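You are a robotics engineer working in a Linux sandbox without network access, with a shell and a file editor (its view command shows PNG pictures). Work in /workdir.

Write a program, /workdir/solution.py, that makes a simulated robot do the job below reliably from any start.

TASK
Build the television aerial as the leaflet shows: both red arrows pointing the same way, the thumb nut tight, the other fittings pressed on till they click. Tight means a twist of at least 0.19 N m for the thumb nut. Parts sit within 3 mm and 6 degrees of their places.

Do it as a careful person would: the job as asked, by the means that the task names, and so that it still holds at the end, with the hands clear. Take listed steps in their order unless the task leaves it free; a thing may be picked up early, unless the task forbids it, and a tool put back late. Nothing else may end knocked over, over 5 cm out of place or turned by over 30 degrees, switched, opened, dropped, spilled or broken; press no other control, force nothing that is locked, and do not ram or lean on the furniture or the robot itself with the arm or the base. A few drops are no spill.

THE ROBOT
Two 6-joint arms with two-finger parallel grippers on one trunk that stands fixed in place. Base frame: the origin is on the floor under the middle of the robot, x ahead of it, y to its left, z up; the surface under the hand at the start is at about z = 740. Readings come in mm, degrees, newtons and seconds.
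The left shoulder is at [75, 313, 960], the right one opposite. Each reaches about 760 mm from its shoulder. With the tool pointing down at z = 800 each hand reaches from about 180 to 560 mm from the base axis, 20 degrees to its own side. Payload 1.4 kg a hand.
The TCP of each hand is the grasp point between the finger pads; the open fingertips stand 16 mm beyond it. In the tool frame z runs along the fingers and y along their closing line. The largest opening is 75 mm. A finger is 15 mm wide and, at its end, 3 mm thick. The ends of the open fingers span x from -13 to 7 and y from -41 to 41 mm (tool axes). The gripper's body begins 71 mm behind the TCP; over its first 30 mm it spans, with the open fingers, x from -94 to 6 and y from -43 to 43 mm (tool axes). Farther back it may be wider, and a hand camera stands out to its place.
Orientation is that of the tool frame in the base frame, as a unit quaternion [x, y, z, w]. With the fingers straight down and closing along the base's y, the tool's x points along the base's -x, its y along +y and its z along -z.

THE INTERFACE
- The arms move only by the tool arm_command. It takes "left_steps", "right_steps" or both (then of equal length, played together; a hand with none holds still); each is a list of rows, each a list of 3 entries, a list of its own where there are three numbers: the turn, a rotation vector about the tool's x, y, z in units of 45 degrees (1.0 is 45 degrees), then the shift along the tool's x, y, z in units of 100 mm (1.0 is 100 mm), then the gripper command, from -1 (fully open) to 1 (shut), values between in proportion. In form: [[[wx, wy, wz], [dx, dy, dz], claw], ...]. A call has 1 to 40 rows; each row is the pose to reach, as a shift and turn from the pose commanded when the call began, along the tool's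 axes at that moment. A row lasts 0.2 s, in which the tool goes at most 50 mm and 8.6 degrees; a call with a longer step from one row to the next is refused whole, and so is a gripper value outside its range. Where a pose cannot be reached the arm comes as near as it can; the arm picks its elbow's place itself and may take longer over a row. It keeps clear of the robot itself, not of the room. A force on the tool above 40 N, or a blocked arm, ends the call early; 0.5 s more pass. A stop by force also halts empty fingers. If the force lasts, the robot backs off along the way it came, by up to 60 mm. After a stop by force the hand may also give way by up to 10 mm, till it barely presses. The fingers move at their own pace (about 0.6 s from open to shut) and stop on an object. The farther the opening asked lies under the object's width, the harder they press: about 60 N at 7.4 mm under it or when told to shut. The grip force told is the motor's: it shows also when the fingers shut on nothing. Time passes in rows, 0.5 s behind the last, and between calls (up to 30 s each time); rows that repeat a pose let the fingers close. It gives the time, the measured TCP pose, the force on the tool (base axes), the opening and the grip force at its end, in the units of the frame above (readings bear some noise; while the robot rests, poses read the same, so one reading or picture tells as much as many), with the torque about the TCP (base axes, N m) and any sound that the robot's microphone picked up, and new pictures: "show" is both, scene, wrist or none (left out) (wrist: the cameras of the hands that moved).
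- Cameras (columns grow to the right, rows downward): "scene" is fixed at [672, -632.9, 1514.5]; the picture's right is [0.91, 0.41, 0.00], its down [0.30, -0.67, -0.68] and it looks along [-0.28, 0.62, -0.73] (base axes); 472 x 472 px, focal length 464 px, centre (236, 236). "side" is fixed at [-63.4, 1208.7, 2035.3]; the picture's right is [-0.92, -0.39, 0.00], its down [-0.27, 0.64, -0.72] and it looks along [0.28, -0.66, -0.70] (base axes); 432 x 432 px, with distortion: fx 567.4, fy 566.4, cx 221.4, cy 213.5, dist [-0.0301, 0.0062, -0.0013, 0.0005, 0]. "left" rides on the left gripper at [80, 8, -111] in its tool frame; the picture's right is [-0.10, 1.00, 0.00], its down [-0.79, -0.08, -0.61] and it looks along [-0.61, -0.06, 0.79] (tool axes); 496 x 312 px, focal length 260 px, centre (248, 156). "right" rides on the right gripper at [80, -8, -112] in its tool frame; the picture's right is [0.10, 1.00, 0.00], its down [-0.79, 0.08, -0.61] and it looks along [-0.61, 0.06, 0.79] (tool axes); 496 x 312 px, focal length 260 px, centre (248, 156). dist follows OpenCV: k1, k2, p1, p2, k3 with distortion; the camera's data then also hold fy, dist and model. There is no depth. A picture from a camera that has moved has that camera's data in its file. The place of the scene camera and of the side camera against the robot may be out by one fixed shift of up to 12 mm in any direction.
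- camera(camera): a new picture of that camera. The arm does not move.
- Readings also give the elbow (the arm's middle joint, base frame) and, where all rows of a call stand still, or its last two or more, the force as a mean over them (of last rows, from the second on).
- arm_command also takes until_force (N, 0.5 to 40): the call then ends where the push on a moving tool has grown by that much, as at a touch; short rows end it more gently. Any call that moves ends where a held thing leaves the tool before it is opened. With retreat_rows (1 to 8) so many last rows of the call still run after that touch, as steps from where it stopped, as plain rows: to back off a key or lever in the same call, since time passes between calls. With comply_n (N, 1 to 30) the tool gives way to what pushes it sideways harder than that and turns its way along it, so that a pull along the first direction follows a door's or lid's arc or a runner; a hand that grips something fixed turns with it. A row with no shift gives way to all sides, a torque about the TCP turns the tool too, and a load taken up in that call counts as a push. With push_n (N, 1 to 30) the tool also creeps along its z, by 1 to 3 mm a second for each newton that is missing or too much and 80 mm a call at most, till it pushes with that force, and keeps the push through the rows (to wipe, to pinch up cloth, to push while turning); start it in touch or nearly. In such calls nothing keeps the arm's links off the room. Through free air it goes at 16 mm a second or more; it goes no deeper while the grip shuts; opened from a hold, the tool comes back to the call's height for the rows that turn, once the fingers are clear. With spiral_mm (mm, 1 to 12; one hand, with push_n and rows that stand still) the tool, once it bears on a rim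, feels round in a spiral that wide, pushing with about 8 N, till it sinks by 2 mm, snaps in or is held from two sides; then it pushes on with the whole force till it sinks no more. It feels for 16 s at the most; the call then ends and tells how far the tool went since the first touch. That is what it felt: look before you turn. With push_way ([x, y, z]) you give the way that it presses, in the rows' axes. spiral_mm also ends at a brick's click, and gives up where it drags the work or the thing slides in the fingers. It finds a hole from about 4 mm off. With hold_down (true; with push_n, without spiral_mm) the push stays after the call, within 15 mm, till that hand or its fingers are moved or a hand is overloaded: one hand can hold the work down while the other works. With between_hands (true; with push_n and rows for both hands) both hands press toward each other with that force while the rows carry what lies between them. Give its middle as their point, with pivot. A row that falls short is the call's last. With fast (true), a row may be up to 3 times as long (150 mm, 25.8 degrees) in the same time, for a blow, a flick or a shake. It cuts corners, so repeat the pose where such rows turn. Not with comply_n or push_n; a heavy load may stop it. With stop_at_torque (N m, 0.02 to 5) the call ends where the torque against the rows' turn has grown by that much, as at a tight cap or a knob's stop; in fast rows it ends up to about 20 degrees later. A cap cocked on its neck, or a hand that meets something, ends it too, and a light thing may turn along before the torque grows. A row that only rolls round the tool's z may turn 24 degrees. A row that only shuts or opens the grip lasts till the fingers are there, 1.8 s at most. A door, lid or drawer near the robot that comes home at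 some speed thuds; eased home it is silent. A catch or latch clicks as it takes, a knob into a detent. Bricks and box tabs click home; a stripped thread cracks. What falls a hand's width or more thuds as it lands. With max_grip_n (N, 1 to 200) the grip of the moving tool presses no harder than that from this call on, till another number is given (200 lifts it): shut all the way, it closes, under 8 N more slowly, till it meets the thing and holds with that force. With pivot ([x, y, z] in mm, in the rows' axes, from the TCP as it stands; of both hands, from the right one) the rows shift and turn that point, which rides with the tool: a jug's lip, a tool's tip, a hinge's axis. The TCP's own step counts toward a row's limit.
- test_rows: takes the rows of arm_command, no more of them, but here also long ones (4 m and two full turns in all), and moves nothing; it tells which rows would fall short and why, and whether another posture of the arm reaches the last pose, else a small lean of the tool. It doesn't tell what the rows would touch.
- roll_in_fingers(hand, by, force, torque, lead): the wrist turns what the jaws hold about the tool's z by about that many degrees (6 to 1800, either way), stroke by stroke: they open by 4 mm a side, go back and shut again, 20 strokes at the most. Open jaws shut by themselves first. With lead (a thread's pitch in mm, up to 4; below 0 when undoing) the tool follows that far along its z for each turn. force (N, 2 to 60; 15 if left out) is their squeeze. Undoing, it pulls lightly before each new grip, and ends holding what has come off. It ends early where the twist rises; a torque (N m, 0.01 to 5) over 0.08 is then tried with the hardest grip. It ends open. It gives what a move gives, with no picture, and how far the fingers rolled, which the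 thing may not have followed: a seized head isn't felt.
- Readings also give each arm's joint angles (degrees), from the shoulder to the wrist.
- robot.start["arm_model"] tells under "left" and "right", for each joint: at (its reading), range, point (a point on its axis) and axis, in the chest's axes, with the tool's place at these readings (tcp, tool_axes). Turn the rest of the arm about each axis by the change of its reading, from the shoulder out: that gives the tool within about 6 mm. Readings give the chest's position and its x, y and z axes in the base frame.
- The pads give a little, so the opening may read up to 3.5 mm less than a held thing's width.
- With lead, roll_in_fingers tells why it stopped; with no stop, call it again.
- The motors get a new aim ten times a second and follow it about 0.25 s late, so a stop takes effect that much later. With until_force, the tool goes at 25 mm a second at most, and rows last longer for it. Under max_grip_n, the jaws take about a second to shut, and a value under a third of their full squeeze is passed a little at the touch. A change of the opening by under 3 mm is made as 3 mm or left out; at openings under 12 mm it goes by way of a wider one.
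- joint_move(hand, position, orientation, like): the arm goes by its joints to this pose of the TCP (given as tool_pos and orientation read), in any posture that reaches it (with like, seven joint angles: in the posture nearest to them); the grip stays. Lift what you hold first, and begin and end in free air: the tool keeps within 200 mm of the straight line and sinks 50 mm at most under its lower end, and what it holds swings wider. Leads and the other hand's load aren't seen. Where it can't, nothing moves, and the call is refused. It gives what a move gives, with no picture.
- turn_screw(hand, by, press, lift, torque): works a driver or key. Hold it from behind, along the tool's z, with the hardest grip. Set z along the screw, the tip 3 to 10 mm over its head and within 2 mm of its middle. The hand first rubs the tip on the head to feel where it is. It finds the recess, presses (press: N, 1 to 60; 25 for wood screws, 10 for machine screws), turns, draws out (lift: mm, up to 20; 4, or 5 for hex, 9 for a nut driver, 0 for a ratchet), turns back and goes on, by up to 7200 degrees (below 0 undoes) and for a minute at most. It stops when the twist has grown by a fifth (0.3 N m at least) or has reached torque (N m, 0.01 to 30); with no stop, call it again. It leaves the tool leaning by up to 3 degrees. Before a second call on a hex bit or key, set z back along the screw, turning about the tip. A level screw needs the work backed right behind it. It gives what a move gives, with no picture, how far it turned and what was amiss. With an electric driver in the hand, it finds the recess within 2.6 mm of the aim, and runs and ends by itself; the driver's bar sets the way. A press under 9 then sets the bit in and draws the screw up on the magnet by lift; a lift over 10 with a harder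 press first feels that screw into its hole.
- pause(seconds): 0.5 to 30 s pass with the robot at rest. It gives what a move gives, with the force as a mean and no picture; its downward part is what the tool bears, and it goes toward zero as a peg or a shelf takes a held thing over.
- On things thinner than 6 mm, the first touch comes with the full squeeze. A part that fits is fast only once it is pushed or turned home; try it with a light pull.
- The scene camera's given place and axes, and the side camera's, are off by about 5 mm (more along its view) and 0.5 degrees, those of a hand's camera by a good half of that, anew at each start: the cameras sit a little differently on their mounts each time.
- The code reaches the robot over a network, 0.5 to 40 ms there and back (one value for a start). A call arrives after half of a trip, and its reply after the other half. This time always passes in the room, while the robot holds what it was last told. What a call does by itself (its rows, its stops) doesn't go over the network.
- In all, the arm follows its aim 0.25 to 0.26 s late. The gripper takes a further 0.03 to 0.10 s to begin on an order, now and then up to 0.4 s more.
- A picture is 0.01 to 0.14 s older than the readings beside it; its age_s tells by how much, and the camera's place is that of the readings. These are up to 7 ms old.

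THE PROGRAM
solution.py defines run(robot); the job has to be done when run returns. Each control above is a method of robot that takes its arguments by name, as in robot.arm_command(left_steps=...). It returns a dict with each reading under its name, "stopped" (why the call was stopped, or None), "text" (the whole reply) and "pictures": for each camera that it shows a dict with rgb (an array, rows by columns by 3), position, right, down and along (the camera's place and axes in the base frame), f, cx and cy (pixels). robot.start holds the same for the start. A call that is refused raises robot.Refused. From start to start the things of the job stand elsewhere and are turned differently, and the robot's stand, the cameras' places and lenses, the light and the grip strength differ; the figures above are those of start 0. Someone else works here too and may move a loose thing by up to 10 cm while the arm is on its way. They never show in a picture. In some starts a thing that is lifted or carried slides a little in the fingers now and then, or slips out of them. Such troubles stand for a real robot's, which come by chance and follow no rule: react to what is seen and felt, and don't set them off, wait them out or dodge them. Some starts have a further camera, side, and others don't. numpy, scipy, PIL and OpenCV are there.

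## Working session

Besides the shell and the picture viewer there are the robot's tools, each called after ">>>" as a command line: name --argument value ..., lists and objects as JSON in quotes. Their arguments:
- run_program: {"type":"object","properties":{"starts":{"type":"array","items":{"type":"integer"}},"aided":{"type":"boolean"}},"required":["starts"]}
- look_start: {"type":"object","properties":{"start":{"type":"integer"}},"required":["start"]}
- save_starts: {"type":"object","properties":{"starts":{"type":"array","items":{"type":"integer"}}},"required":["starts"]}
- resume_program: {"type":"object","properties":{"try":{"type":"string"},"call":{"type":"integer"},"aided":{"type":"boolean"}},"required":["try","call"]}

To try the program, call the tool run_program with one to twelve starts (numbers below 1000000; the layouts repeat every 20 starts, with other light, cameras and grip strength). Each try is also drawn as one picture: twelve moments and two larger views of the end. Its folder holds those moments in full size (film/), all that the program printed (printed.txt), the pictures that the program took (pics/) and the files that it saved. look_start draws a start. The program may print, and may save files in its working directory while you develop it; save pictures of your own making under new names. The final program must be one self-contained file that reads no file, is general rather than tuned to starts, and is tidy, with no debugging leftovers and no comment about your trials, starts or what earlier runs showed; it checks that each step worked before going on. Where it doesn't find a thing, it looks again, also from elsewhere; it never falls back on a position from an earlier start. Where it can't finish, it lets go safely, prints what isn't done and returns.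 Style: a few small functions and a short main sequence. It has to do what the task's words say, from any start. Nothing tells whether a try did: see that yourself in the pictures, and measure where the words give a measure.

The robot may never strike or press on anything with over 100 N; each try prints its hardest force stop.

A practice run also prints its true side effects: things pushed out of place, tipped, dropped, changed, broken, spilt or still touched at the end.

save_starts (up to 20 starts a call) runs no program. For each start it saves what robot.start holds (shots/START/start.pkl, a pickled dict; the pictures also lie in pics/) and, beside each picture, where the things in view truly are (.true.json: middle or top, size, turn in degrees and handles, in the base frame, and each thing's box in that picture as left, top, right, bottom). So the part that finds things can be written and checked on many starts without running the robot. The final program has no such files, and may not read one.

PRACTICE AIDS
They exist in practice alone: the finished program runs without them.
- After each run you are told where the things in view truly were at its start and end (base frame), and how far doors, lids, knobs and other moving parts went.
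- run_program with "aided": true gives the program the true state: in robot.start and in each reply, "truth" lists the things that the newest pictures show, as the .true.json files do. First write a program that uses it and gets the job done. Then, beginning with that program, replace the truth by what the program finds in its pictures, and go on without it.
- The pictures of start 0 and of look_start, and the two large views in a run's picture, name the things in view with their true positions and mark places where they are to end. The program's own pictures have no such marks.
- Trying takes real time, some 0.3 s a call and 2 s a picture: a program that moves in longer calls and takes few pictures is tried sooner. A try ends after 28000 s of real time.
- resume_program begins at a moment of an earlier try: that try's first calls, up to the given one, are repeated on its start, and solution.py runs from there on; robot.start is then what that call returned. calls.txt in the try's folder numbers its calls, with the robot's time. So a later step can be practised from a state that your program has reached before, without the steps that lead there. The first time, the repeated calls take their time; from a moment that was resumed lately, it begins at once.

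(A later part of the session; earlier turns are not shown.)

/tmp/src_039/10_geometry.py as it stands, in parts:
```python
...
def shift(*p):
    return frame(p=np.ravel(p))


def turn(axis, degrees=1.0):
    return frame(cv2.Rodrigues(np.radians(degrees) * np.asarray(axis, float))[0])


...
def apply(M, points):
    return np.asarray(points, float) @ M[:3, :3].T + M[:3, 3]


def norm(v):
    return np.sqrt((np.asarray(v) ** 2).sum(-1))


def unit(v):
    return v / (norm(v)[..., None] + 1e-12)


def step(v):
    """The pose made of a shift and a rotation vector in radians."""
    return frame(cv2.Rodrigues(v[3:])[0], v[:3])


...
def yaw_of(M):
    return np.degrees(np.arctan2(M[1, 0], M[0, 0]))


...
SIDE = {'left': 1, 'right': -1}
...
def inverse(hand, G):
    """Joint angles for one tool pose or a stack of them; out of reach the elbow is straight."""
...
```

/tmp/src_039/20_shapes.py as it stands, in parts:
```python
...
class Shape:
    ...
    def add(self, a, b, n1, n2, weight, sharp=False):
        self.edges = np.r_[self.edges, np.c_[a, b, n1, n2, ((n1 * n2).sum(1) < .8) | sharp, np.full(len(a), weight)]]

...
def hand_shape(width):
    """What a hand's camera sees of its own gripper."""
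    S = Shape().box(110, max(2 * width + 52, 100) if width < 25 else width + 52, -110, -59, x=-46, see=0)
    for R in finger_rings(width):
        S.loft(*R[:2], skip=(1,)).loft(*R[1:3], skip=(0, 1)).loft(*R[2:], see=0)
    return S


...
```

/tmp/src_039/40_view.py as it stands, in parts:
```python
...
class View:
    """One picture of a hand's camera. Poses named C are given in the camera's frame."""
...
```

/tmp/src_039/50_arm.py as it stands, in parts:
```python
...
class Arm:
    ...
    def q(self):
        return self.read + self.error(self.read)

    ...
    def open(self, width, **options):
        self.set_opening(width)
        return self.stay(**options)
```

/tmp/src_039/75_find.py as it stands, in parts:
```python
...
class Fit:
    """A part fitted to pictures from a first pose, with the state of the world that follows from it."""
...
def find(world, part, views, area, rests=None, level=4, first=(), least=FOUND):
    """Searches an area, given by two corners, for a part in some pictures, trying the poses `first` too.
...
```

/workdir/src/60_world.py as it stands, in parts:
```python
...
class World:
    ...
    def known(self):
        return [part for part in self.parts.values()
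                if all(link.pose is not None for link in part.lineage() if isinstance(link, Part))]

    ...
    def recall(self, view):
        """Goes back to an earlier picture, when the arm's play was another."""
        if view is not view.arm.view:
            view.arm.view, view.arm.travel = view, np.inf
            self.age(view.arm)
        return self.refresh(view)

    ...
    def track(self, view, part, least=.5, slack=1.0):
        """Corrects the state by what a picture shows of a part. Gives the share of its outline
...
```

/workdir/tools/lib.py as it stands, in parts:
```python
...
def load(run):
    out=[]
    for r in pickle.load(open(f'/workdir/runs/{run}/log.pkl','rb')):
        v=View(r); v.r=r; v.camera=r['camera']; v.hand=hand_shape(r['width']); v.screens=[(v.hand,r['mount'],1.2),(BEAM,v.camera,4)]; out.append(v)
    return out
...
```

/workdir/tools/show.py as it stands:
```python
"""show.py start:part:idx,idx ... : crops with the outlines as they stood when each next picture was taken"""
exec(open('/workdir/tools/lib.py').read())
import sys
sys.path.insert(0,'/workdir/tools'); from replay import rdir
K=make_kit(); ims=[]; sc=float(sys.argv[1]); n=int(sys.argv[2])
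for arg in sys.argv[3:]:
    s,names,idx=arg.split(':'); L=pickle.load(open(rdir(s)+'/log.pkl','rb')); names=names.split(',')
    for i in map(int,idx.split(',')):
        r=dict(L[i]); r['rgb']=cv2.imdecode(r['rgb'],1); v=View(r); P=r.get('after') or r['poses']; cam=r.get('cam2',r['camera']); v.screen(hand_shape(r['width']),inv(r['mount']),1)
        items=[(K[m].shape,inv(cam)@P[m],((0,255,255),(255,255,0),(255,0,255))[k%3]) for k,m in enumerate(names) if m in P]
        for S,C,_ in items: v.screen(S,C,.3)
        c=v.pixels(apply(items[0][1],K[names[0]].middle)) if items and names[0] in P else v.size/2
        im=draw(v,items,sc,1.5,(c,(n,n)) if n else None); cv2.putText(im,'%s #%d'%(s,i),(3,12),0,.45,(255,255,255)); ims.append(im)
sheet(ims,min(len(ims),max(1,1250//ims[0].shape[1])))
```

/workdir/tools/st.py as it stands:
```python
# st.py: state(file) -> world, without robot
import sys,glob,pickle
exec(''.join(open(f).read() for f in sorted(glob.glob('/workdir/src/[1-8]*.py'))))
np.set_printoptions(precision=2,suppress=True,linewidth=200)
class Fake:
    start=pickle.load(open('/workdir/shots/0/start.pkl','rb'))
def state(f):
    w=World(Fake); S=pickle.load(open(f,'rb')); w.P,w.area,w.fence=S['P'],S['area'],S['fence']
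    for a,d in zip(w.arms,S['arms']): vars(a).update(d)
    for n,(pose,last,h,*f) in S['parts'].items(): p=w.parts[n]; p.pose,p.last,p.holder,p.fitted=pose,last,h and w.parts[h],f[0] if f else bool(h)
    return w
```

View /workdir/v/a.png

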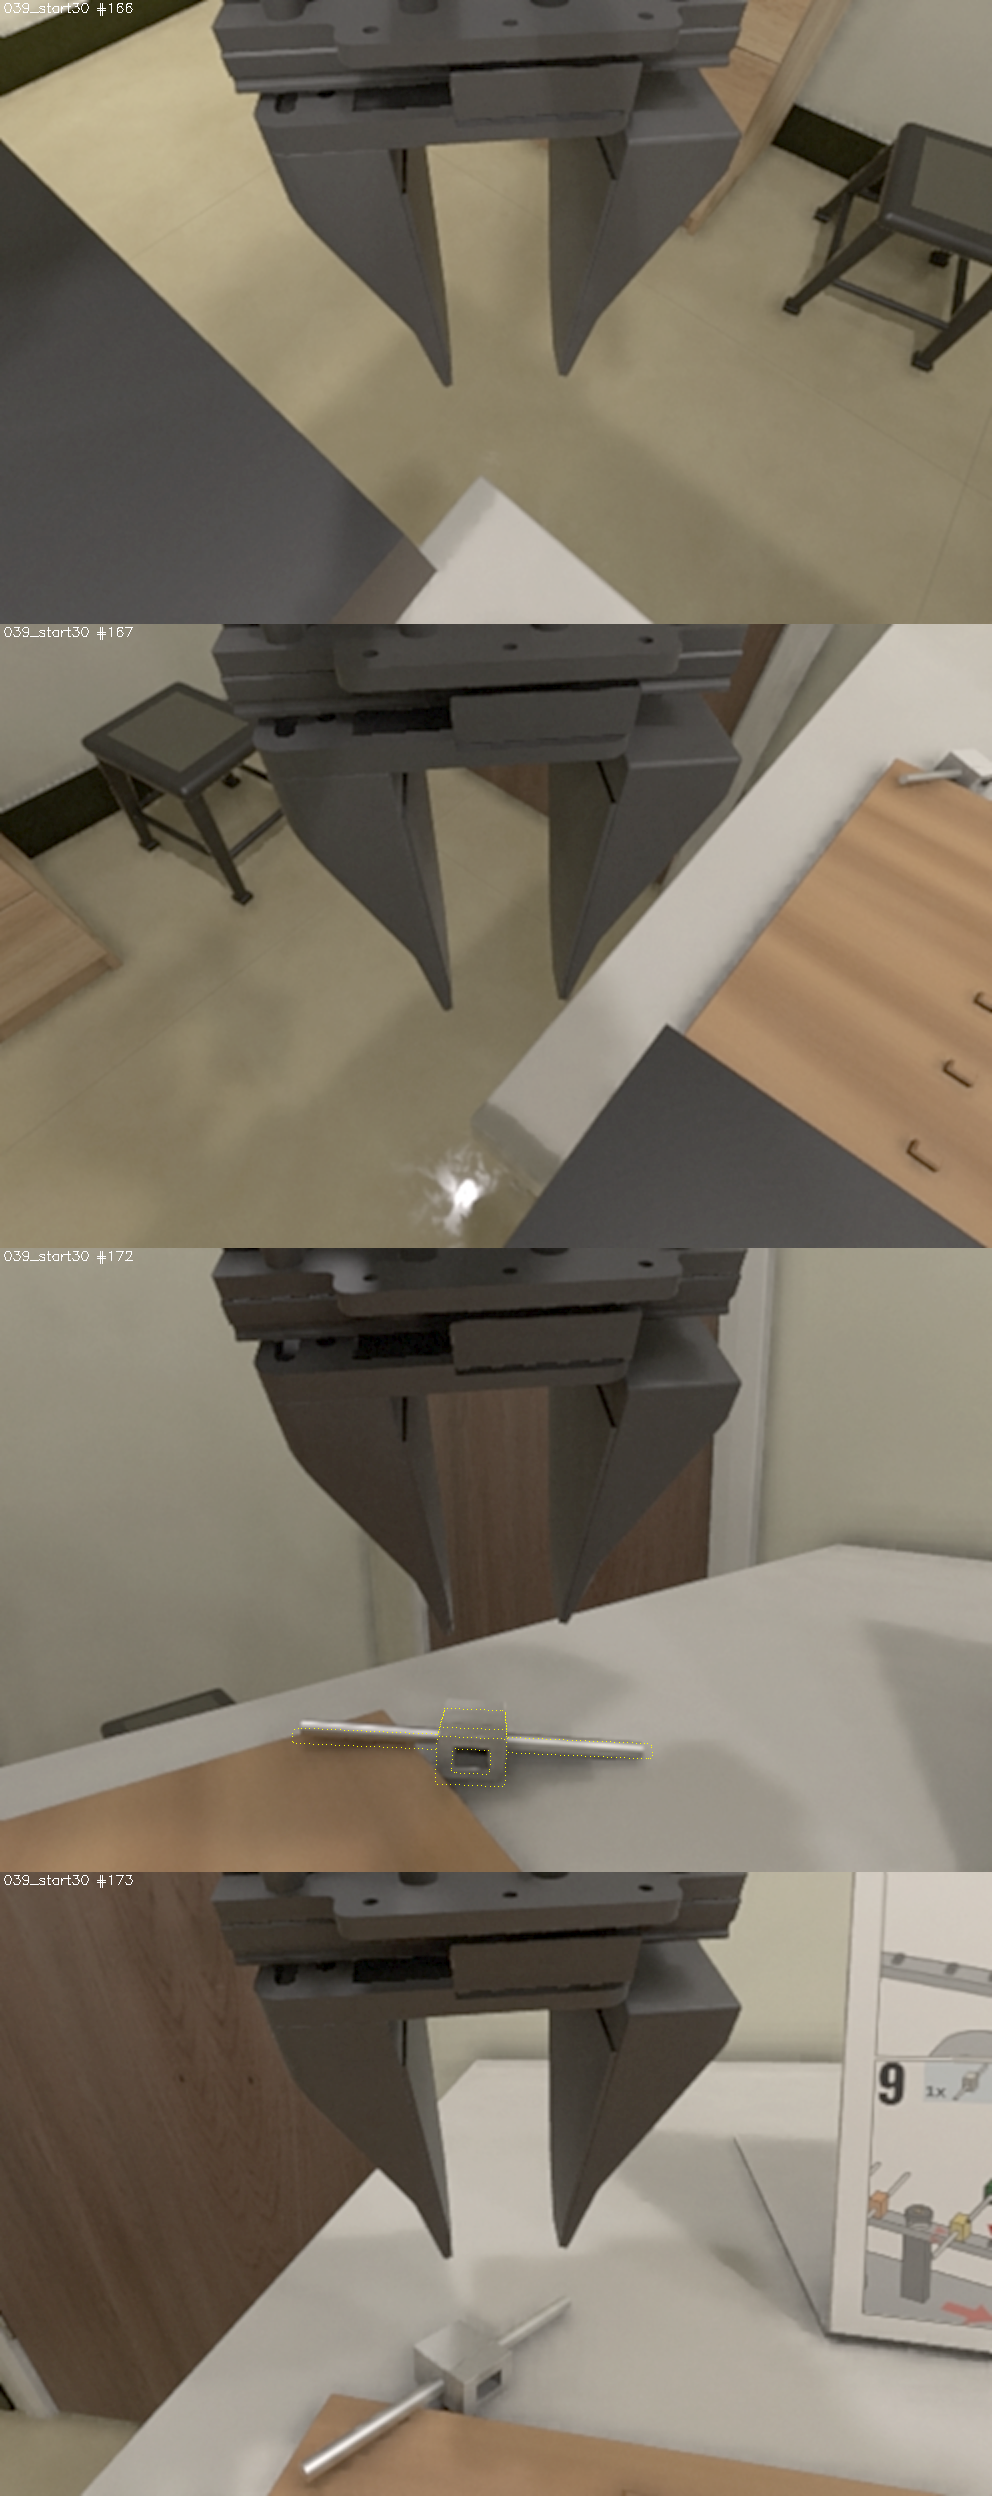

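```bash
cd /workdir; cat src/40_view.py tools/replay.py
```

```text
# ---------------------------------------------------------------- pictures

def hidden(solids, eye, points, grow):
    """Which points lie behind one of the solids, each grown by a margin."""
    out = np.zeros(len(points), bool)
    for S in solids:
        a, b = S[:, :3] @ eye + S[:, 3] - grow, points @ S[:, :3].T + S[:, 3] - grow
        k = np.flatnonzero(~((a > 0) & (b > 0)).any(1))
        if len(k):
            t = a / (a - b[k] + 1e-12)
            out[k] |= np.where(a > 0, t, 0).max(1) < np.where(b[k] > 0, t, 1).min(1)
    return out


def contrast(change):
    """The strength of a change of colour; hue counts for more than brightness."""
    grey = change.mean(-1)
    return np.sqrt(grey ** 2 + 2 * ((change - grey[..., None]) ** 2).mean(-1))


def chroma(colours):
    light = colours.mean(-1, keepdims=True)
    return (colours - light) / (light + .04), light[..., 0]


def likeness(pixels, colours):
    """How near each pixel comes to one of some colours."""
    (hue, light), best = chroma(pixels), 0
    for colour, darkest, lightest in colours:
        own = chroma(np.array(colour, 'f4'))[0]
        share = np.clip(hue @ own / (own @ own + 1e-6), .7, 1.35)
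        off = norm(hue - share[..., None] * own) / (.025 + .09 * norm(own) + .02 / (light + .01))
        lit = np.clip((light - darkest) / .08 + .5 + (darkest == 0), 0, 1) * np.clip((lightest - light) / .1 + .5, 0, 1)
        best = np.maximum(best, np.exp(-.5 * off ** 2) * lit)
    return best.astype('f4')


class View:
    """One picture of a hand's camera. Poses named C are given in the camera's frame."""

    def __init__(self, picture):
        self.rgb = picture['rgb']
        self.image = cv2.GaussianBlur(self.rgb.astype('f4'), (0, 0), .6)
        self.f, self.centre = picture['f'], np.array([picture['cx'], picture['cy']]) - .5
        self.size = np.array(self.rgb.shape[1::-1])
        self.screens, self.slope_maps = [], None

    def pixels(self, Q):
        return self.centre + self.f * Q[..., :2] / np.maximum(Q[..., 2:], 1)

    def rays(self, uv):
        return np.concatenate([(uv - self.centre) / self.f, np.ones_like(uv[..., :1])], -1)

    def colours(self, uv):
        return cv2.remap(self.image, uv.astype('f4'), None, cv2.INTER_LINEAR, borderMode=cv2.BORDER_REPLICATE)

    def in_sight(self, shape, C, points, clear=None):
        Q = apply(C, points)
        uv = self.pixels(Q)
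        ok = (Q[:, 2] > 20) & (uv > 3).all(1) & (uv < self.size - 4).all(1)
        ok[ok] = ~hidden(shape.solids, inv(C)[:3, 3], points[ok], -.15)
        for other, back, grow, low, high in self.screens:
            k = ok & (uv > low).all(1) & (uv < high).all(1)
            if other is not shape and other is not clear and k.any():
                ok[k] = ~hidden(other.solids, back[:3, 3], apply(back, Q[k]), grow)
        return ok

    def screen(self, shape, C, grow):
        """Notes a shape as one that may hide others."""
        Q = apply(C, shape.boxes.reshape(-1, 3))
        low, high = self.pixels(Q).min(0) - 8, self.pixels(Q).max(0) + 8
        if (low < self.size).all() and (high > 0).all() and Q[:, 2].max() > 0:
            self.screens.append((shape, inv(C), grow, low, high))

    def outline(self, shape, C, pitch=3.0):
        """Points along the visible edges of a shape, the edges' normals in the picture, and their weights."""
        E = shape.edges
        sight = inv(C)[:3, 3] - (E[:, :3] + E[:, 3:6]) / 2
        f1, f2 = (unit(sight) * E[:, 6:9]).sum(1), (unit(sight) * E[:, 9:12]).sum(1)
        k = np.flatnonzero(np.where(E[:, 12] > 0, np.maximum(f1, f2) > .03, (f1 > 0) != (f2 > 0)))
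        length = norm(E[k, 3:6] - E[k, :3]) * self.f / np.maximum(norm(sight[k]), 100)
        ends = np.cumsum(length)
        at = np.arange(pitch / 2, ends[-1] if len(k) else 0, pitch)
        j = np.searchsorted(ends, at)
        rim = np.minimum(1.2 / length[j], .5)
        t, along = np.clip(1 - (ends[j] - at) / length[j], rim, 1 - rim), E[k[j], 3:6] - E[k[j], :3]
        points = E[k[j], :3] + t[:, None] * along
        Q = apply(C, points)
        tangent = self.pixels(Q + unit(along) @ C[:3, :3].T) - self.pixels(Q)
        ok = norm(tangent) * Q[:, 2] / self.f > .25
        ok[ok] = self.in_sight(shape, C, points[ok])
        return points[ok], unit(tangent[ok])[:, ::-1] * [1, -1], E[k[j][ok], 13]

    def edges(self, uv, normals, span):
        """Offsets and weights of the edges in the picture along each normal."""
        o, tangents = np.arange(-span - 1, span + 1.01, .5), normals[:, ::-1] * [1, -1]
        line = sum(self.colours(uv[:, None] + normals[:, None] * o[:, None] + k * tangents[:, None])
                   for k in (-1.2, 0, 1.2)) / 3
        G = contrast(line[:, 2:] - line[:, :-2]) / (1.2 + line[:, 1:-1].mean(-1) / 80)
        a, b, c = G[:, :-2], G[:, 1:-1], G[:, 2:]
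        offsets = o[2:-2] + .25 * np.clip((a - c) / np.minimum(a - 2 * b + c, -1e-6), -1, 1)
        weights = b ** 3 / (b ** 3 + 1.6 ** 3) * (.6 + .4 * b / (b.max(1, keepdims=True) + 1e-6))
        return offsets, weights * ((b > a) & (b >= c))

    def jacobian(self, C, points, normals):
        Q = apply(C, points)
        g = np.c_[normals, -(normals * Q[:, :2]).sum(1) / Q[:, 2]] * self.f / Q[:, 2:] @ C[:3, :3]
        return np.c_[g, np.cross(points, g)]

    def fit(self, shape, C0, prior, spans=(6, 3, 2), start=None):
        """Draws a shape onto the picture's edges. Gives its pose, the information gained,
        the share of its outline that lies on an edge, and the number of points used."""
        C = C0 if start is None else start
        for span in spans:
            points, normals, trust = self.outline(shape, C)
            if len(points) < 8:
                return C0, np.zeros((6, 6)), 0, len(points)
            uv = self.pixels(apply(C, points))
            offsets, weights = self.edges(uv, normals, span + 1)
            for sigma in span * np.array([.5, .35, .25, .25]):
                d = offsets - ((self.pixels(apply(C, points)) - uv) * normals).sum(1)[:, None]
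                w = weights * np.exp(-.5 * (d / sigma) ** 2)
                J = self.jacobian(C, points, normals)
                share = trust ** 2 / (w.sum(1) + .15) / (2 * sigma ** 2)
                H = J.T @ (J * (share * w.sum(1))[:, None])
                C = C @ step(np.linalg.solve(H + prior, J.T @ (share * (w * d).sum(1)) - prior @ gap(C0, C)))
        return C, H, np.average((weights * np.exp(-.5 * (d / .7) ** 2)).max(1), weights=trust ** .5), (trust ** .5).sum()

    def slopes(self):
        """For twelve directions, how clearly an edge runs across that direction at each pixel."""
        if self.slope_maps is None:
            gx, gy = (cv2.Sobel(self.image, cv2.CV_32F, *d) / 4 / (1.2 + self.image.mean(-1, keepdims=True) / 80)
                      for d in ((1, 0), (0, 1)))
            size = np.hypot(contrast(gx), contrast(gy)) + .1
            maps = (contrast(gx * np.float32(np.cos(a)) + gy * np.float32(np.sin(a))) for a in np.arange(12) * np.pi / 12)
            self.slope_maps = np.array([np.pad(cv2.GaussianBlur(255 * G ** 2 / (G ** 2 + 9) * (G / size) ** 6, (0, 0), 1.2),
                                               60, constant_values=25).astype('u1') for G in maps])
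        return self.slope_maps

    def slide(self, shape, C, radius):
        """Slides a shape's outline over the picture by up to `radius` pixels; gives the best score and pose."""
        points, normals, trust = self.outline(shape, C, 4.0)
        trust = np.float32(trust ** .5)
        if len(points) < 8:
            return 0, C
        uv, radius, maps = self.pixels(apply(C, points)), int(min(radius, 59)), self.slopes()
        ways = np.rint(np.arctan2(normals[:, 1], normals[:, 0]) / np.pi * 12).astype(int) % 12
        score = sum(t * maps[k, v - radius:v + radius + 1, u - radius:u + radius + 1]
                    for t, k, (u, v) in zip(trust, ways, np.rint(uv).astype(int) + 60)) / trust.sum() / 255
        best = np.array(np.unravel_index(score.argmax(), score.shape))[::-1] - radius
        return score.max(), aligning(self.rays(uv.mean(0)), self.rays(uv.mean(0) + best)) @ C

    def marked(self, shape, C, inner, outer, normal):
        """Log odds that the picture has a mark at some points of a face, and not beside them."""
        sight = inv(C)[:3, 3] - inner.mean(0)
        if unit(sight) @ normal < .3 or self.in_sight(shape, C, np.r_[inner, outer]).mean() < .8:
            return 0
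        slack = np.linspace(-1.2, 1.2, 7)[:, None, None] * (Z - normal[2] * normal)
        a, b, c = (np.median(self.colours(self.pixels(apply(C, points + slack))), 1) for points in (inner, outer[::2], outer[1::2]))
        strength = (np.minimum(contrast(a - b), contrast(a - c)) * (((a - b) * (a - c)).sum(1) > 0) / (b.mean(-1) + 15)).max()
        faintest, weight = (.05, 1.5) if normal[2] else (.015, .4)
        return np.clip(np.log(strength / faintest + 1e-6), -weight, weight) * min(1, 200 / norm(sight)) ** 2

    def white(self):
        """The colour of the table, as the brightest grey that fills much of the picture."""
        colours = self.image[:self.size[1] // 2].reshape(-1, 3)
        colours = colours[np.ptp(colours, axis=1) < .25 * colours.max(1)]
        order = np.argsort(colours.sum(1))
        return np.median(colours[order[int(.7 * len(order)):int(.95 * len(order))]], 0)

    def corners(self):
        """How much each pixel has edges of two directions about it."""
        maps = np.array([cv2.GaussianBlur(M / np.float32(255), (0, 0), 4) for M in self.slopes()[:, 60:-60, 60:-60]])
        return np.sqrt((maps[:6] * maps[6:]).max(0))

    def uncovered(self):
        """The pixels in which nothing known stands before the table."""
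        rays = self.rays(np.stack(np.meshgrid(*(np.arange(1.5, n, 4) for n in self.size)), -1))
        drop = np.minimum(rays @ self.camera[2, :3], -.05)
        Q = rays * ((BOARD + 1 - self.camera[2, 3]) / drop)[..., None]
        mask = self.in_sight(Shape(), np.eye(4), Q.reshape(-1, 3)).reshape(drop.shape).astype('f4')
        return cv2.erode(cv2.resize(mask, tuple(self.size), interpolation=cv2.INTER_NEAREST), np.ones((3, 3)))
"""replay.py RUNDIR [time-of-state] : runs solution.py against the recorded replies"""
import sys,pickle,cv2,glob,numpy as np
def rdir(r): return sorted(glob.glob('/workdir/runs/*_start%s'%r if '_' not in r else '/workdir/runs/'+r))[-1]
class End(BaseException): pass
class Replay:
    class Refused(Exception): pass
    def __init__(s,run,t=None):
        s.tape=pickle.load(open(rdir(run)+'/tape.pkl','rb')); s.k=0
        if t: s.k=[k for k,e in enumerate(s.tape) if abs(e[2].get('t',-1)-t)<.051][-1]
        s.start=s.get()
    def get(s):
        r=dict(s.tape[s.k][2]); s.k+=1; r['pictures']={n:{**p,'rgb':cv2.imdecode(p['rgb'],1)} for n,p in r['pictures'].items()}; return r
    def __getattr__(s,name):
        def f(**k):
            if s.k>=len(s.tape) or s.tape[s.k][0]!=name or {x for x in k if 'steps' in x}!={x for x in s.tape[s.k][1] if 'steps' in x}: raise End(name)
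            return s.get()
        return f
if __name__=='__main__':
    G={'LOUD':True}; exec(compile(open('/workdir/solution.py').read(),'/workdir/solution.py','exec'),G)
    try: G['run'](Replay(sys.argv[1],float(sys.argv[2]) if sys.argv[2:] else None))
    except End as e: print('END of tape',e)
```

```bash
cd /workdir; cat > tools/vw.py <<'EOF'
# vw.py: scene(run, idxs) -> world and views from a log
exec(open('/workdir/tools/st.py').read())
def scene(run,idxs):
    L=pickle.load(open('/workdir/runs/%s/log.pkl'%run,'rb')); t=L[idxs[0]]['t']
    fs=[(float(f.split('state_')[1][:-4]),f) for f in glob.glob('/workdir/runs/%s/state_*.pkl'%run)]
    w=state(max([x for x in fs if x[0]<=t+.1] or [min(fs)])[1]); views=[]
    for i in idxs:
        r=dict(L[i]); r['rgb']=cv2.imdecode(r['rgb'],1); v=View(r); a=w.arms[r['hand']=='right']
        v.arm,v.read,v.hand=a,r['read'],hand_shape(r['width']); a.read=r['read']; a.view=None; views.append(v); w.recall(v)
        for p in w.known():
            if p.seat is None: w.track(v,p,.58)
    return w,views,[L[i] for i in idxs]
EOF
cat > /tmp/t.py <<'EOF'
exec(open('/workdir/tools/vw.py').read())
_F=Fit.__init__
def F(s,w,p,v,pose,sg):
    _F(s,w,p,v,pose,sg); M=s.pose; print('    fit',apply(M,p.middle).round(),round(yaw_of(M)),round(np.degrees(np.arccos(M[2,2]))),'q%.2f m%.2f o%.1f'%(s.quality,s.merit,s.odds),sg)
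Fit.__init__=F
for idx,c in (([172],(490,377)),([173],(490,377)),([172,173],(490,377))):
    w,V,L=scene('039_start30',idx); p=w.parts['white']; print(idx)
    r=find(w,p,V,(np.subtract(c,25),np.add(c,25)),least=.3)
EOF
python /tmp/t.py; python tools/show.py 1.2 260 039_start30:white:176,189,203
```

```text
[172]
    fit [481. 373. 747.] -136 90 q0.37 m0.08 o-0.7 (4, 0.25, 0.3, 3)
    fit [483. 371. 747.] 47 90 q0.31 m-0.25 o-0.2 (4, 0.25, 0.3, 3)
    fit [478. 363. 752.] 47 0 q0.27 m-0.63 o2.3 (4, 0.25, 0.3, 3)
    fit [478. 362. 752.] 43 180 q0.26 m-0.26 o-2.3 (4, 0.25, 0.3, 3)
    fit [481. 373. 748.] -136 68 q0.37 m0.11 o0.4 (4, 3, 10, 6)
    fit [483. 374. 746.] 102 96 q0.44 m0.42 o-0.7 (4, 3, 10, 6)
    fit [478. 363. 754.] 47 22 q0.37 m0.12 o0.7 (4, 3, 10, 6)
    fit [478. 363. 754.] 47 22 q0.37 m0.11 o0.8 (4, 3, 10, 6)
    fit [478. 362. 754.] 43 158 q0.31 m-0.21 o-0.1 (4, 3, 10, 6)
    fit [481. 372. 748.] 55 156 q0.40 m0.18 o-1.4 (4, 3, 10, 6)
    fit [484. 376. 745.] -128 28 q0.44 m0.60 o1.5 (4, 3, 10, 6)
[173]
    fit [482. 378. 747.] -130 90 q0.34 m-0.04 o-1.5 (4, 0.25, 0.3, 3)
    fit [483. 379. 747.] 50 90 q0.37 m0.13 o1.5 (4, 0.25, 0.3, 3)
    fit [476. 378. 752.] 51 0 q0.34 m-0.06 o1.4 (4, 0.25, 0.3, 3)
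    fit [476. 378. 752.] 51 180 q0.30 m-0.21 o-1.4 (4, 0.25, 0.3, 3)
    fit [473. 378. 752.] 148 0 q0.24 m-0.80 o1.5 (4, 0.25, 0.3, 3)
    fit [483. 379. 748.] 50 68 q0.31 m-0.26 o0.0 (4, 3, 10, 6)
    fit [484. 381. 745.] 167 93 q0.54 m1.22 o1.5 (4, 3, 10, 6)
    fit [476. 378. 754.] 51 158 q0.26 m-0.30 o-1.7 (4, 3, 10, 6)
    fit [476. 378. 754.] 51 158 q0.22 m-0.46 o-1.5 (4, 3, 10, 6)
    fit [473. 378. 754.] 148 22 q0.18 m-1.16 o1.5 (4, 3, 10, 6)
    fit [473. 378. 754.] 148 22 q0.25 m-0.39 o-1.5 (4, 3, 10, 6)
    fit [483. 379. 747.] -130 90 q0.35 m0.01 o-1.5 (4, 0.25, 0.3, 3)
[172, 173]
    fit [486. 377. 747.] 147 90 q0.38 m0.09 o-2.6 (4, 0.25, 0.3, 3)
    fit [483. 379. 747.] 50 90 q0.35 m0.03 o2.6 (4, 0.25, 0.3, 3)
    fit [476. 378. 752.] 51 0 q0.30 m-0.49 o2.0 (4, 0.25, 0.3, 3)
    fit [476. 378. 752.] 51 180 q0.25 m-0.40 o-1.9 (4, 0.25, 0.3, 3)
    fit [473. 378. 752.] 148 0 q0.20 m-1.50 o3.0 (4, 0.25, 0.3, 3)
    fit [485. 377. 746.] -145 70 q0.37 m0.12 o-0.1 (4, 3, 10, 6)
    fit [485. 376. 745.] 103 96 q0.42 m0.46 o-0.3 (4, 3, 10, 6)
    fit [483. 379. 748.] 50 68 q0.33 m-0.17 o0.3 (4, 3, 10, 6)
    fit [484. 381. 745.] 167 93 q0.46 m0.93 o0.0 (4, 3, 10, 6)
    fit [482. 374. 748.] 56 158 q0.32 m-0.27 o0.7 (4, 3, 10, 6)
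    fit [482. 375. 747.] 55 155 q0.32 m-0.09 o-2.9 (4, 3, 10, 6)
    fit [484. 377. 745.] 35 110 q0.37 m0.17 o1.5 (4, 3, 10, 6)
```

View /workdir/v/a.png

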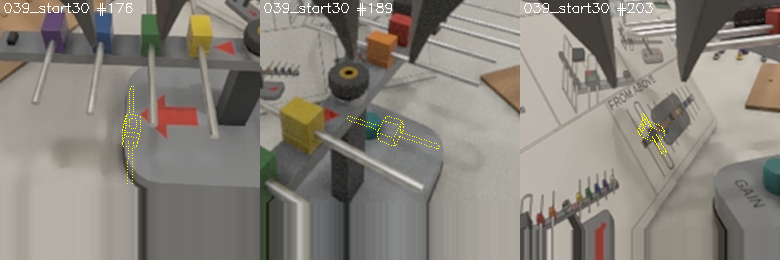

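```bash
cd /workdir; python - <<'EOF'
import glob,re,collections
R=collections.defaultdict(list)
for f in glob.glob('/workdir/runs/03[4-9]*/log.txt'):
    for l in open(f):
        m=re.search(r'examine True (\w+)\((\S+) (\S+) (\S+) y\S+ t(\d+)\) T\((\S+) (\S+) .* q([\d.]+)',l)
        if m:
            ok=abs(float(m[2])-float(m[6]))+abs(float(m[3])-float(m[7]))<40
            n=m[1] if m[1] not in 'red orange yellow green blue purple'.split() else 'rod'
            R[n+('' if int(m[5])<10 else ' lying')+('' if ok else ' FALSE')].append(int(float(m[8])*100))
for k in sorted(R): v=sorted(R[k]); print(k,len(v),v if len(v)<26 else (v[:8],v[len(v)//2],v[-3:]))
EOF
grep -c "examine False" runs/03[6-9]*/log.txt | tr '\n' ' '; ./seg 32 "SAVED foot" "SAVED boom" 150 | grep -v "above\|load #"| head -40
```

```text
boom 45 ([60, 61, 64, 65, 65, 66, 67, 67], 72, [85, 86, 87])
boom lying 10 [64, 70, 71, 71, 71, 71, 71, 72, 72, 72]
dipole 20 [61, 63, 63, 63, 65, 65, 66, 66, 67, 68, 68, 69, 71, 72, 73, 74, 75, 76, 80, 80]
foot 32 ([62, 67, 69, 70, 71, 71, 71, 71], 81, [87, 88, 88])
knob 17 [71, 73, 74, 74, 75, 75, 76, 80, 80, 82, 83, 83, 86, 87, 90, 91, 91]
knob lying 9 [78, 79, 79, 80, 80, 81, 82, 85, 90]
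lid 24 [54, 61, 62, 62, 65, 67, 67, 68, 69, 69, 70, 70, 71, 72, 72, 73, 73, 74, 75, 75, 77, 77, 77, 79]
mast 23 [62, 63, 63, 69, 69, 70, 71, 71, 71, 71, 72, 73, 74, 76, 76, 76, 79, 81, 82, 83, 83, 84, 86]
nut 19 [61, 61, 62, 64, 68, 69, 70, 70, 71, 74, 74, 75, 75, 76, 77, 77, 78, 79, 81]
nut lying FALSE 1 [82]
reflector 21 [60, 61, 61, 61, 62, 62, 62, 62, 64, 66, 66, 66, 67, 68, 69, 70, 70, 71, 71, 71, 75]
reflector lying 11 [56, 59, 59, 60, 60, 60, 61, 62, 62, 62, 64]
rod 83 ([55, 56, 56, 56, 56, 56, 57, 57], 64, [74, 79, 81])
rod lying 55 ([48, 50, 51, 52, 52, 53, 53, 53], 61, [70, 70, 70])
washer 20 [63, 70, 76, 77, 77, 78, 79, 79, 80, 80, 81, 83, 83, 84, 85, 85, 87, 91, 92, 93]
white 10 [60, 60, 61, 62, 65, 65, 66, 66, 68, 70]
white lying 15 [51, 51, 52, 52, 54, 56, 56, 56, 61, 62, 62, 62, 62, 64, 64]
white lying FALSE 10 [49, 51, 53, 55, 55, 56, 59, 60, 63, 65]
runs/036_start20/log.txt:0 runs/036_start21/log.txt:0 runs/036_start22/log.txt:0 runs/036_start23/log.txt:0 runs/036_start24/log.txt:1 runs/036_start25/log.txt:0 runs/037_start20/log.txt:0 runs/037_start21/log.txt:0 runs/037_start22/log.txt:1 runs/037_start23/log.txt:0 runs/037_start26/log.txt:4 runs/037_start27/log.txt:0 runs/037_start28/log.txt:0 runs/039_start26/log.txt:0 runs/039_start27/log.txt:0 runs/039_start29/log.txt:0 runs/039_start30/log.txt:37 runs/039_start31/log.txt:0 runs/039_start32/log.txt:0 runs/039_start33/log.txt:0 runs/039_start34/log.txt:0  151.6 examine True knob(326 -375 756 y0 t0) T(325 -374 756 y153 t0 z748) #24 q0.80 lead3.49 odds1.5 n1
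 151.6 plan knob right final 23.2 [39.2 39.2] [-13 29 122 29 0 -13] [31 42 94 45 -0 98] cpu0.1
 154.2 see #25 knob0.73
 155.6 see #26 knob0.75
 159.2 hold 22.4 [-0.6 0.6 0.9] [0.28 0 0.25 0 0.14 0 ]
 172.1 wiped [0.02 -0.07 8.33 0.26 0.13 -0 ] [-0.5 -0.3 2 ]
 178.7 ! right None ['heard: snap'] False [-0.6 1.3 15.1] 22.4
 180.0 pressed True [1.09 -0.04 -0.63 0.67 -0.27 0 ]
 180.0 entered [1.09 -0.04 -0.63 0.67 -0.27 0 ] [0.2 1 -0.8]
 182.8 confirm True #30 foot0.90 knob0.87 [0.09 -0.16 0.65 -0.06 0.13 0 ]
 182.8 SITS knob(390 -49 777 y68 t0) T(392 -50 776 y85 t0 z768) [0.09 -0.16 0.65 -0.06 0.13 0 ]
 185.8 examine True boom(260 52 749 y-90 t1) T(263 53 749 y-90 t0 z740) #31 q0.71 lead2.04 odds0.0 n1
 185.8 plan boom left final 22 [38 38] [-56 45 99 45 -5 34] [-30 42 75 63 10 -98] cpu0.1
 198.5 see #32 foot0.70 boom0.79
 200.1 see #33 foot0.64 boom0.79
 203.7 hold 21.4 [0.6 1 1.3] [-0.12 -0 -0.02 -0 0.13 0 ]
 229.0 wiped [0.85 0.19 3.91 -0.12 -0.21 -0.21] [0.4 -0.2 -0.6]
 234.2 pressed False [0.4 0.36 0.31 -0.68 0.01 -0.57]
 234.2 entered [0.4 0.36 0.31 -0.68 0.01 -0.57] [0.9 0.1 -0.4]
 237.0 confirm True #38 foot0.86 mast0.56 boom0.80 [-0.05 0.19 -0.23 0.03 -0.5 -0.46]
 237.0 SITS boom(401 17 867 y68 t1) T(402 16 868 y68 t0 z858) [-0.05 0.19 -0.23 0.03 -0.5 -0.46]
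```

```bash
cd /workdir; grep -H "examine True white" runs/03[4-9]*/log.txt | python -c "
import sys,re
for l in sys.stdin:
    m=re.search(r'white\((\S+) (\S+) .*T\((\S+) (\S+)',l)
    if abs(float(m[1])-float(m[3]))+abs(float(m[2])-float(m[4]))>40: print(l[5:150].strip())"; grep -n "mast isn't" -B3 -A2 runs/039_start32/log.txt | cut -c1-170 | head -24; ./seg 27 "SAVED green" "XXX" 150 | grep -v "see #\|load #" | head -5;  ./seg 26 "slipped" "XXX" 150 | head -6
```

```text
039_start30/log.txt:1162.4 examine True white(307 85 747 y-54 t13) T(490 377 748 y-21 t91 z735) #177 q0.49 lead1.10 odds0.0 n3
039_start30/log.txt:1247.0 examine True white(430 -53 748 y-99 t99) T(490 377 748 y-21 t91 z735) #190 q0.59 lead1.55 odds0.0 n3
039_start30/log.txt:1359.8 examine True white(559 -91 748 y45 t120) T(490 377 748 y-21 t91 z735) #204 q0.60 lead1.29 odds1.1 n3
039_start30/log.txt:1377.5 examine True white(546 -72 748 y139 t15) T(490 377 748 y-21 t91 z735) #207 q0.57 lead1.22 odds-0.7 n3
039_start30/log.txt:1397.6 examine True white(558 -83 747 y-161 t90) T(490 377 748 y-21 t91 z735) #210 q0.53 lead1.06 odds0.3 n3
039_start30/log.txt:1438.0 examine True white(550 -63 750 y-70 t80) T(490 377 748 y-21 t91 z735) #216 q0.51 lead1.05 odds-0.0 n3
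039_start30/log.txt:1450.2 examine True white(543 -59 755 y45 t27) T(490 377 748 y-21 t91 z735) #219 q0.65 lead1.13 odds0.0 n3
039_start30/log.txt:1461.5 examine True white(541 -55 761 y45 t26) T(490 377 748 y-21 t91 z735) #222 q0.63 lead1.20 odds0.0 n3
039_start30/log.txt:1472.3 examine True white(556 -82 747 y178 t90) T(490 377 748 y-21 t91 z735) #225 q0.55 lead1.04 odds-0.0 n3
039_start30/log.txt:1554.1 examine True white(556 -100 748 y44 t120) T(490 377 748 y-21 t91 z735) #238 q0.55 lead1.06 odds0.8 n3
61- 248.2   see #41 foot0.56 wash0.67
62- 251.8   hold 23.5 [ 0.8 -0.5  3.3] [-1.18  0.   -3.54  0.    0.3  -0.  ]
63- 254.7   load #42 foot0.59 wash0.74 [ 0.07  0.07  0.15 -0.25  1.25 -0.02] 23.5
64: 259.5 TROUBLE the mast isn't where it was washer(400 10 906 y-67 t1) T(401 10 908 y23 t1 z905)
65- 266.0 examine True foot(398 13 760 y68 t0) T(401 13 759 y68 t0 z740) #44 q0.67 lead9.00 odds0.0 n1
66- 266.0 plan washer right final 25 [None, 41] [54. 44. 69. 66. 23. 84.] [ 34.  42.  71.  65.  -9. 102.] cpu0.0
67: 271.0 TROUBLE the mast isn't where it was washer(397 12 905 y-67 t1) T(398 12 906 y22 t2 z903)
68- 277.7 examine True foot(398 14 760 y68 t1) T(401 13 759 y68 t0 z740) #46 q0.85 lead9.00 odds0.0 n1
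69- 277.7 plan washer right final 25 [None, 41] [54. 44. 68. 63. 24. 84.] [ 34.  42.  71.  66.  -9. 101.] cpu0.0
--
89- 371.0   wiped [-2.09  8.41 11.21  1.66  0.63 -0.01] [1.3 1.  0.9]
90- 372.7   rim [-3.33 12.71 21.48] -> [-3.34 12.7  21.52] [-0.9 -0.6 -0.3]
91- 385.5   wiped [-3.42  2.18 10.7   0.59  0.41 -0.  ] [-1.8 -0.6  1.4]
92: 388.1 TROUBLE the mast isn't where it was washer(399 16 889 y-67 t1) T(400 16 889 y23 t1 z886)
93- 395.9 examine True foot(399 13 760 y69 t1) T(401 13 759 y68 t0 z740) #53 q0.77 lead9.00 odds0.0 n1
94- 395.9 plan washer right final 25 [None, 41] [54. 46. 65. 68. 22. 84.] [ 51.  46.  65.  70.   7. -92.] cpu0.0
1544.5 examine True blue(285 340 747 y175 t90) T(289 334 753 y172 t125 z740) #205 q0.48 lead1.37 odds0.0 n3
1544.5 TROUBLE no way was found to move the blue blue(285 340 747 y175 t90) T(289 334 753 y172 t125 z740)
1563.0 examine True blue(286 340 753 y-6 t55) T(289 334 753 y172 t125 z740) #208 q0.50 lead1.25 odds0.0 n3
1563.0 TROUBLE no way was found to move the blue blue(286 340 753 y-6 t55) T(289 334 753 y172 t125 z740)
1584.4 examine True blue(286 340 753 y175 t122) T(289 334 753 y172 t125 z740) #211 q0.53 lead2.92 odds2.7 n3
 889.7 TROUBLE the yellow has slipped yellow(314 413 941 y-10 t2) T(369 426 758 y-178 t103 z748)
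 908.1 examine True yellow(368 429 757 y-172 t105) T(369 426 758 y-178 t103 z748) #118 q0.56 lead2.07 odds1.7 n3
 908.1 TROUBLE no way was found to move the yellow yellow(368 429 757 y-172 t105) T(369 426 758 y-178 t103 z748)
 927.1 examine True yellow(368 429 757 y-172 t104) T(369 426 758 y-178 t103 z748) #121 q0.56 lead1.97 odds2.3 n3
 927.1 TROUBLE no way was found to move the yellow yellow(368 429 757 y-172 t104) T(369 426 758 y-178 t103 z748)
 948.5 examine True yellow(368 430 758 y9 t105) T(369 426 758 y-178 t103 z748) #124 q0.54 lead2.52 odds3.0 n3
```

```bash
cd /workdir; ./seg 32 "SAVED boom" "SAVED washer" 165 | cut -c1-165
```

```text
 243.7 examine True washer(284 -281 750 y0 t0) T(285 -279 750 y88 t0 z748) #39 q0.81 lead9.00 odds0.0 n1
 243.7 plan washer right final 25 [41 41] [5 30 126 32 -1 5] [34 42 71 65 -9 102] cpu0.4
 246.8 see #40 foot0.62 wash0.80
 248.2 see #41 foot0.56 wash0.67
 251.8 hold 23.5 [0.8 -0.5 3.3] [-1.18 0 -3.54 0 0.3 -0 ]
 254.7 load #42 foot0.59 wash0.74 [0.07 0.07 0.15 -0.25 1.25 -0.02] 23.5
 259.5 TROUBLE the mast isn't where it was washer(400 10 906 y-67 t1) T(401 10 908 y23 t1 z905)
 266.0 examine True foot(398 13 760 y68 t0) T(401 13 759 y68 t0 z740) #44 q0.67 lead9.00 odds0.0 n1
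 266.0 plan washer right final 25 [None 41] [54 44 69 66 23 84] [34 42 71 65 -9 102] cpu0.0
 271.0 TROUBLE the mast isn't where it was washer(397 12 905 y-67 t1) T(398 12 906 y22 t2 z903)
 277.7 examine True foot(398 14 760 y68 t1) T(401 13 759 y68 t0 z740) #46 q0.85 lead9.00 odds0.0 n1
 277.7 plan washer right final 25 [None 41] [54 44 68 63 24 84] [34 42 71 66 -9 101] cpu0.0
 282.3 load #47 foot0.83 mast0.70 boom0.72 wash0.66 [0 -0.03 0.16 -0.49 1.55 0.02] 23.5 E[1.3 -0.5 -2.4]
 284.1 load #48 foot0.85 mast0.45 boom0.73 wash0.64 [0.04 -0.02 0.19 -0.91 1.44 -0.02] 23.5 E[0.7 0.1 -2.4]
 285.4 load #49 foot0.84 mast0.64 boom0.71 wash0.55 [0.02 -0.03 0.31 -1.36 1.73 -0.01] 23.5 E[1.5 -0.5 -1.3]
 290.4 above [-1.16 3.76 1.24 1.04 0.31 -0.07] [-0.01 0.28 -0.31 1.12 0.08 -0.11]
 293.1 wiped [-2.15 5.6 9.37 1.63 0.45 -0.01] [1.1 0.5 2.1]
 297.1 pressed False [-3.44 8.73 10.76 1.89 0.64 -0.01]
 298.6 rim [-5.45 12.79 18.98] -> [-5.62 12.75 19.42] [0.5 0 -0.6]
 311.0 wiped [-1.88 3.21 9.58 1.13 0.59 -0.01] [-1.3 -0.6 -0.3]
 314.9 pressed False [-3.06 4.25 10.28 1.4 0.79 -0.01]
 317.1 load #50 foot0.88 mast0.58 boom0.73 wash0.70 [-0.16 -0.04 0.7 -1.77 1.91 -0.01] 23.5 E[1.3 -0.2 -0.8]
 322.3 above [-0.74 3.44 1.14 0.68 0.42 -0.23] [0.1 0.03 0.06 0.67 0.26 -0.16]
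 322.3 rim [-0.75 3.43 16.44] -> [-0.95 3.41 17.41] [-0.5 -0.3 -0.1]
 334.5 wiped [-1.31 2.5 10.12 0.93 0.42 -0 ] [-1.5 -1.7 1 ]
 338.5 pressed False [-0.18 5.54 11.39 1.35 0.59 -0.01]
 339.8 rim [-0.85 8.15 18.24] -> [-0.84 8.15 18.2 ] [0.5 0.8 -0.9]
 351.6 wiped [-0.96 5.97 10.3 1.19 0.44 -0 ] [2 -0.1 1.6]
 354.2 load #51 foot0.87 mast0.46 boom0.73 wash0.69 [-0.39 -0.04 1.28 -2.16 2.11 -0.05] 23.5 E[1  0.4 -0.6]
 359.1 above [-0.58 2.38 -1.14 0.42 0.16 -0.09] [0.01 -0.13 -0.11 0.69 0.07 -0.1 ]
 359.1 rim [-0.59 2.38 14.16] -> [-0.72 2.37 14.81] [0 0.3 0 ]
 371.0 wiped [-2.09 8.41 11.21 1.66 0.63 -0.01] [1.3 1 0.9]
 372.7 rim [-3.33 12.71 21.48] -> [-3.34 12.7 21.52] [-0.9 -0.6 -0.3]
 385.5 wiped [-3.42 2.18 10.7 0.59 0.41 -0 ] [-1.8 -0.6 1.4]
 388.1 TROUBLE the mast isn't where it was washer(399 16 889 y-67 t1) T(400 16 889 y23 t1 z886)
 395.9 examine True foot(399 13 760 y69 t1) T(401 13 759 y68 t0 z740) #53 q0.77 lead9.00 odds0.0 n1
 395.9 plan washer right final 25 [None 41] [54 46 65 68 22 84] [51 46 65 70 7 -92] cpu0.0
 404.2 load #54 foot0.70 mast0.52 boom0.70 wash0.79 [-0.42 -0.09 1.2 -2.07 1.85 -0.07] 23.5 E[1  -0.9 0.5]
 406.0 load #55 foot0.74 mast0.60 boom0.74 wash0.75 [-0.42 -0.12 1.13 -1.95 1.63 -0.09] 23.5 E[0.3 0.4 -0.4]
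 409.4 above [0.31 -0.25 0.26 -0.08 -0.03 -0 ] [-0.03 0.04 0 0.04 0.03 -0.03]
 412.1 wiped [0.33 -1.21 4.64 -0.34 -0 -0 ] [0.1 -0.5 -0.1]
 417.4 pressed False [0.18 0.38 -0.24 -0.01 0.02 0 ]
 417.4 entered [0.18 0.38 -0.24 -0.01 0.02 0 ] [-0.8 -1.2 0.8]
 420.2 confirm True #56 foot0.78 mast0.55 boom0.71 wash0.74 [-0.17 0.12 0.3 -0.01 -0.16 -0 ]
 420.2 SITS washer(399 13 873 y68 t1) T(400 13 873 y-128 t0 z870) [-0.17 0.12 0.3 -0.01 -0.16 -0 ]
```

```bash
cd /workdir; cat > tools/cmd.py <<'EOF'
# cmd.py RUN t0 t1: commanded against read joints
exec(open('/workdir/tools/st.py').read())
tape=pickle.load(open('/workdir/runs/%s/tape.pkl'%sys.argv[1],'rb')); a,b=map(float,sys.argv[2:4])
def pose(r,h):
    x=np.array(r[h+'_orientation'],float); return shift(r[h+'_tool_pos'])@turn(unit(x[:3]),2*np.degrees(np.arctan2(norm(x[:3]),x[3])))
np.set_printoptions(precision=1)
C={h:pose(tape[0][2],h) for h in SIDE}
for i,(n,k,r) in enumerate(tape):
    if n!='arm_command': continue
    h='left' if 'left_steps' in k else 'right'; w,d,_=k[h+'_steps'][-1]
    C[h]=C[h]@step(np.r_[np.multiply(d,100),np.radians(np.multiply(w,45))])
    if r['stopped'] or 'out of reach' in r['text']: C[h]=pose(r,h)
    if a<=r['t']<=b:
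        q=inverse(h,pose(r,h)); print(i,r['t'],h[0],len(k[h+'_steps']),q,inverse(h,C[h])-q,np.array(r[h+'_ft_force']),np.array(r[h+'_torque'])*10,*[l[:200] for l in r['text'].split('\n') if not l.startswith(('t:','left_','right_','chest','truth','pic')) and len(l)>3 and ('reach' in l or 'heard' in l or 'short' in l)])
EOF
python tools/cmd.py 039_start32 281 300 | sed 's/  */ /g'; python tools/cmd.py 039_start32 404 418 | sed 's/  */ /g'
```

```text
116 282.3 r 15 [34.1 40.6 64.6 71.7 -8.8 99.6] [-0.2 0.2 -0.5 0.3 -0.3 -0.1] [-1.1 -0.6 -0.1] [-0.3 -0.1 -0.3]
117 284.1 r 4 [34.2 40.8 67.3 69.1 -8.3 99.4] [ 0.2 0.2 -0.2 0.1 0.4 0.2] [-0.5 0.5 0. ] [-0.2 0.7 -0.2]
118 285.4 r 2 [34.2 40.5 68.2 68.9 -8.2 99.5] [ 0.1 0.1 -0.7 0.5 0.3 -0. ] [0. 0.1 0.8] [ 0.4 0. -0.5]
119 287.1 r 3 [34.6 40.4 68.7 68.3 -7.2 99.4] [ 0.1 -0.2 -0.3 0.1 0.1 0. ] [0.6 0.4 0.1] [ 0.5 0.4 -0.2]
120 288.2 r 3 [34.4 40.5 68.5 68.4 -7.2 99.5] [-0. -0.4 -0. 0. -0.1 0.3] [0.3 0.4 0.2] [ 0. 0.5 -0.1]
121 289.3 r 3 [34.5 40.3 69. 68.2 -7.2 99.6] [ 0.1 -0.3 -0.4 0.3 -0.1 0.1] [2. 0.2 0. ] [0.2 0.3 0. ]
122 290.4 r 3 [34.5 40. 69.1 67.9 -7.3 99.6] [ 0.1 -0.1 -0.9 0.6 -0.1 -0.1] [1.1 0.3 0.4] [0. 0. 0.]
123 293.1 r 11 [34.6 40. 70.6 65.8 -7.3 99.7] [ 0. 0.5 -0.4 0.2 -0.2 -0.2] [1.1 0.5 2.1] [-0.5 0. -0.3]
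124 294.5 r 4 [34.5 40.3 70.2 66. -7.1 99.6] [ 0.1 0.8 0.1 -0.4 0.6 0.2] [-0.7 -0.6 3.9] [-0.5 0.3 0.2]
125 295.8 r 4 [34.5 40.6 69.7 66.6 -6.9 99.6] [ 0. 1.5 0.4 -0.3 1.3 0.2] [-1.4 -0.8 3.7] [-0.1 0.2 -0.2]
126 297.1 r 4 [34.6 40.5 69.5 66. -7.4 99.7] [-0.1 0.1 -0.5 -0.1 0.1 0.1] [-2.2 -2.9 -1. ] [ 0.3 0. -0.2]
127 298.6 r 5 [34.6 40.4 68. 66.7 -7.8 99.7] [ 0.1 -0.4 -0.3 0.1 -0.1 0.1] [ 0.5 0. -0.6] [-0.1 0.3 -0.1]
179 404.2 r 32 [ 50.5 48.1 50.9 83.4 4.5 -95.2] [-0. 0.3 -0.5 0.2 -0.1 -0.1] [ 2.9 3.5 -0.1] [ 0.2 -0.2 -0.4]
180 406.0 r 4 [ 50.6 47.7 55.8 78.8 6.3 -94.8] [ 0.1 -0.3 -0. -0.2 0.2 0.2] [ 0.6 0.6 -0.3] [-0.1 0.3 -0.2]
181 407.4 r 2 [ 50.9 46.9 57.7 77.3 6.8 -94.5] [ 0.2 -0.1 -0.5 0.1 0.2 0.3] [-0.5 -2.4 -0.5] [ 0.3 0.5 -0.2]
182 408.3 r 2 [ 50.9 46.7 57.3 77.5 6.8 -94.5] [ 0.1 0.2 -0.7 0.2 0.4 0.4] [-0.4 -0.7 -0.7] [ 0. -0.1 0.1]
183 409.4 r 3 [ 50.9 46.9 57.3 77.4 7. -94.4] [ 0.1 0.4 -0.7 0.3 0.3 0.3] [ 1.2 -1.3 -0.2] [ 0.2 0.1 -0.3]
184 412.1 r 11 [ 50.9 47. 59.4 75. 7. -94.3] [ 0.1 0.4 -0.2 0.1 0.3 0.2] [ 0.1 -0.5 -0.1] [ 0.3 -0.1 0.3]
185 413.4 r 4 [ 50.9 47. 60.6 74. 6.9 -94.3] [ 0.1 0.6 -0.3 -0.1 0.4 0.2] [-0.1 -1. 1.3] [ 0.1 0.6 -0.3]
186 414.8 r 4 [ 51. 47.2 60.3 74.3 6.9 -94.1] [ 0. 1. 0.3 -0.2 -0.9 -0.1] [-0.3 -1.5 2.1] [ 0.5 -0.3 0.1]
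187 416.1 r 4 [ 50.9 47.4 60.1 74.4 6.5 -94. ] [ 0.2 1.6 0.6 -0.2 -1.4 0.1] [-1.1 -1.8 3.6] [ 0.4 -0.3 -0.4]
188 417.4 r 4 [ 50.9 47.3 60.1 74.5 7. -93.8] [ 0.1 0.3 -0.5 0.1 -0.3 -0. ] [-0.8 -1.2 0.8] [-0.3 0.3 -0.2]
```

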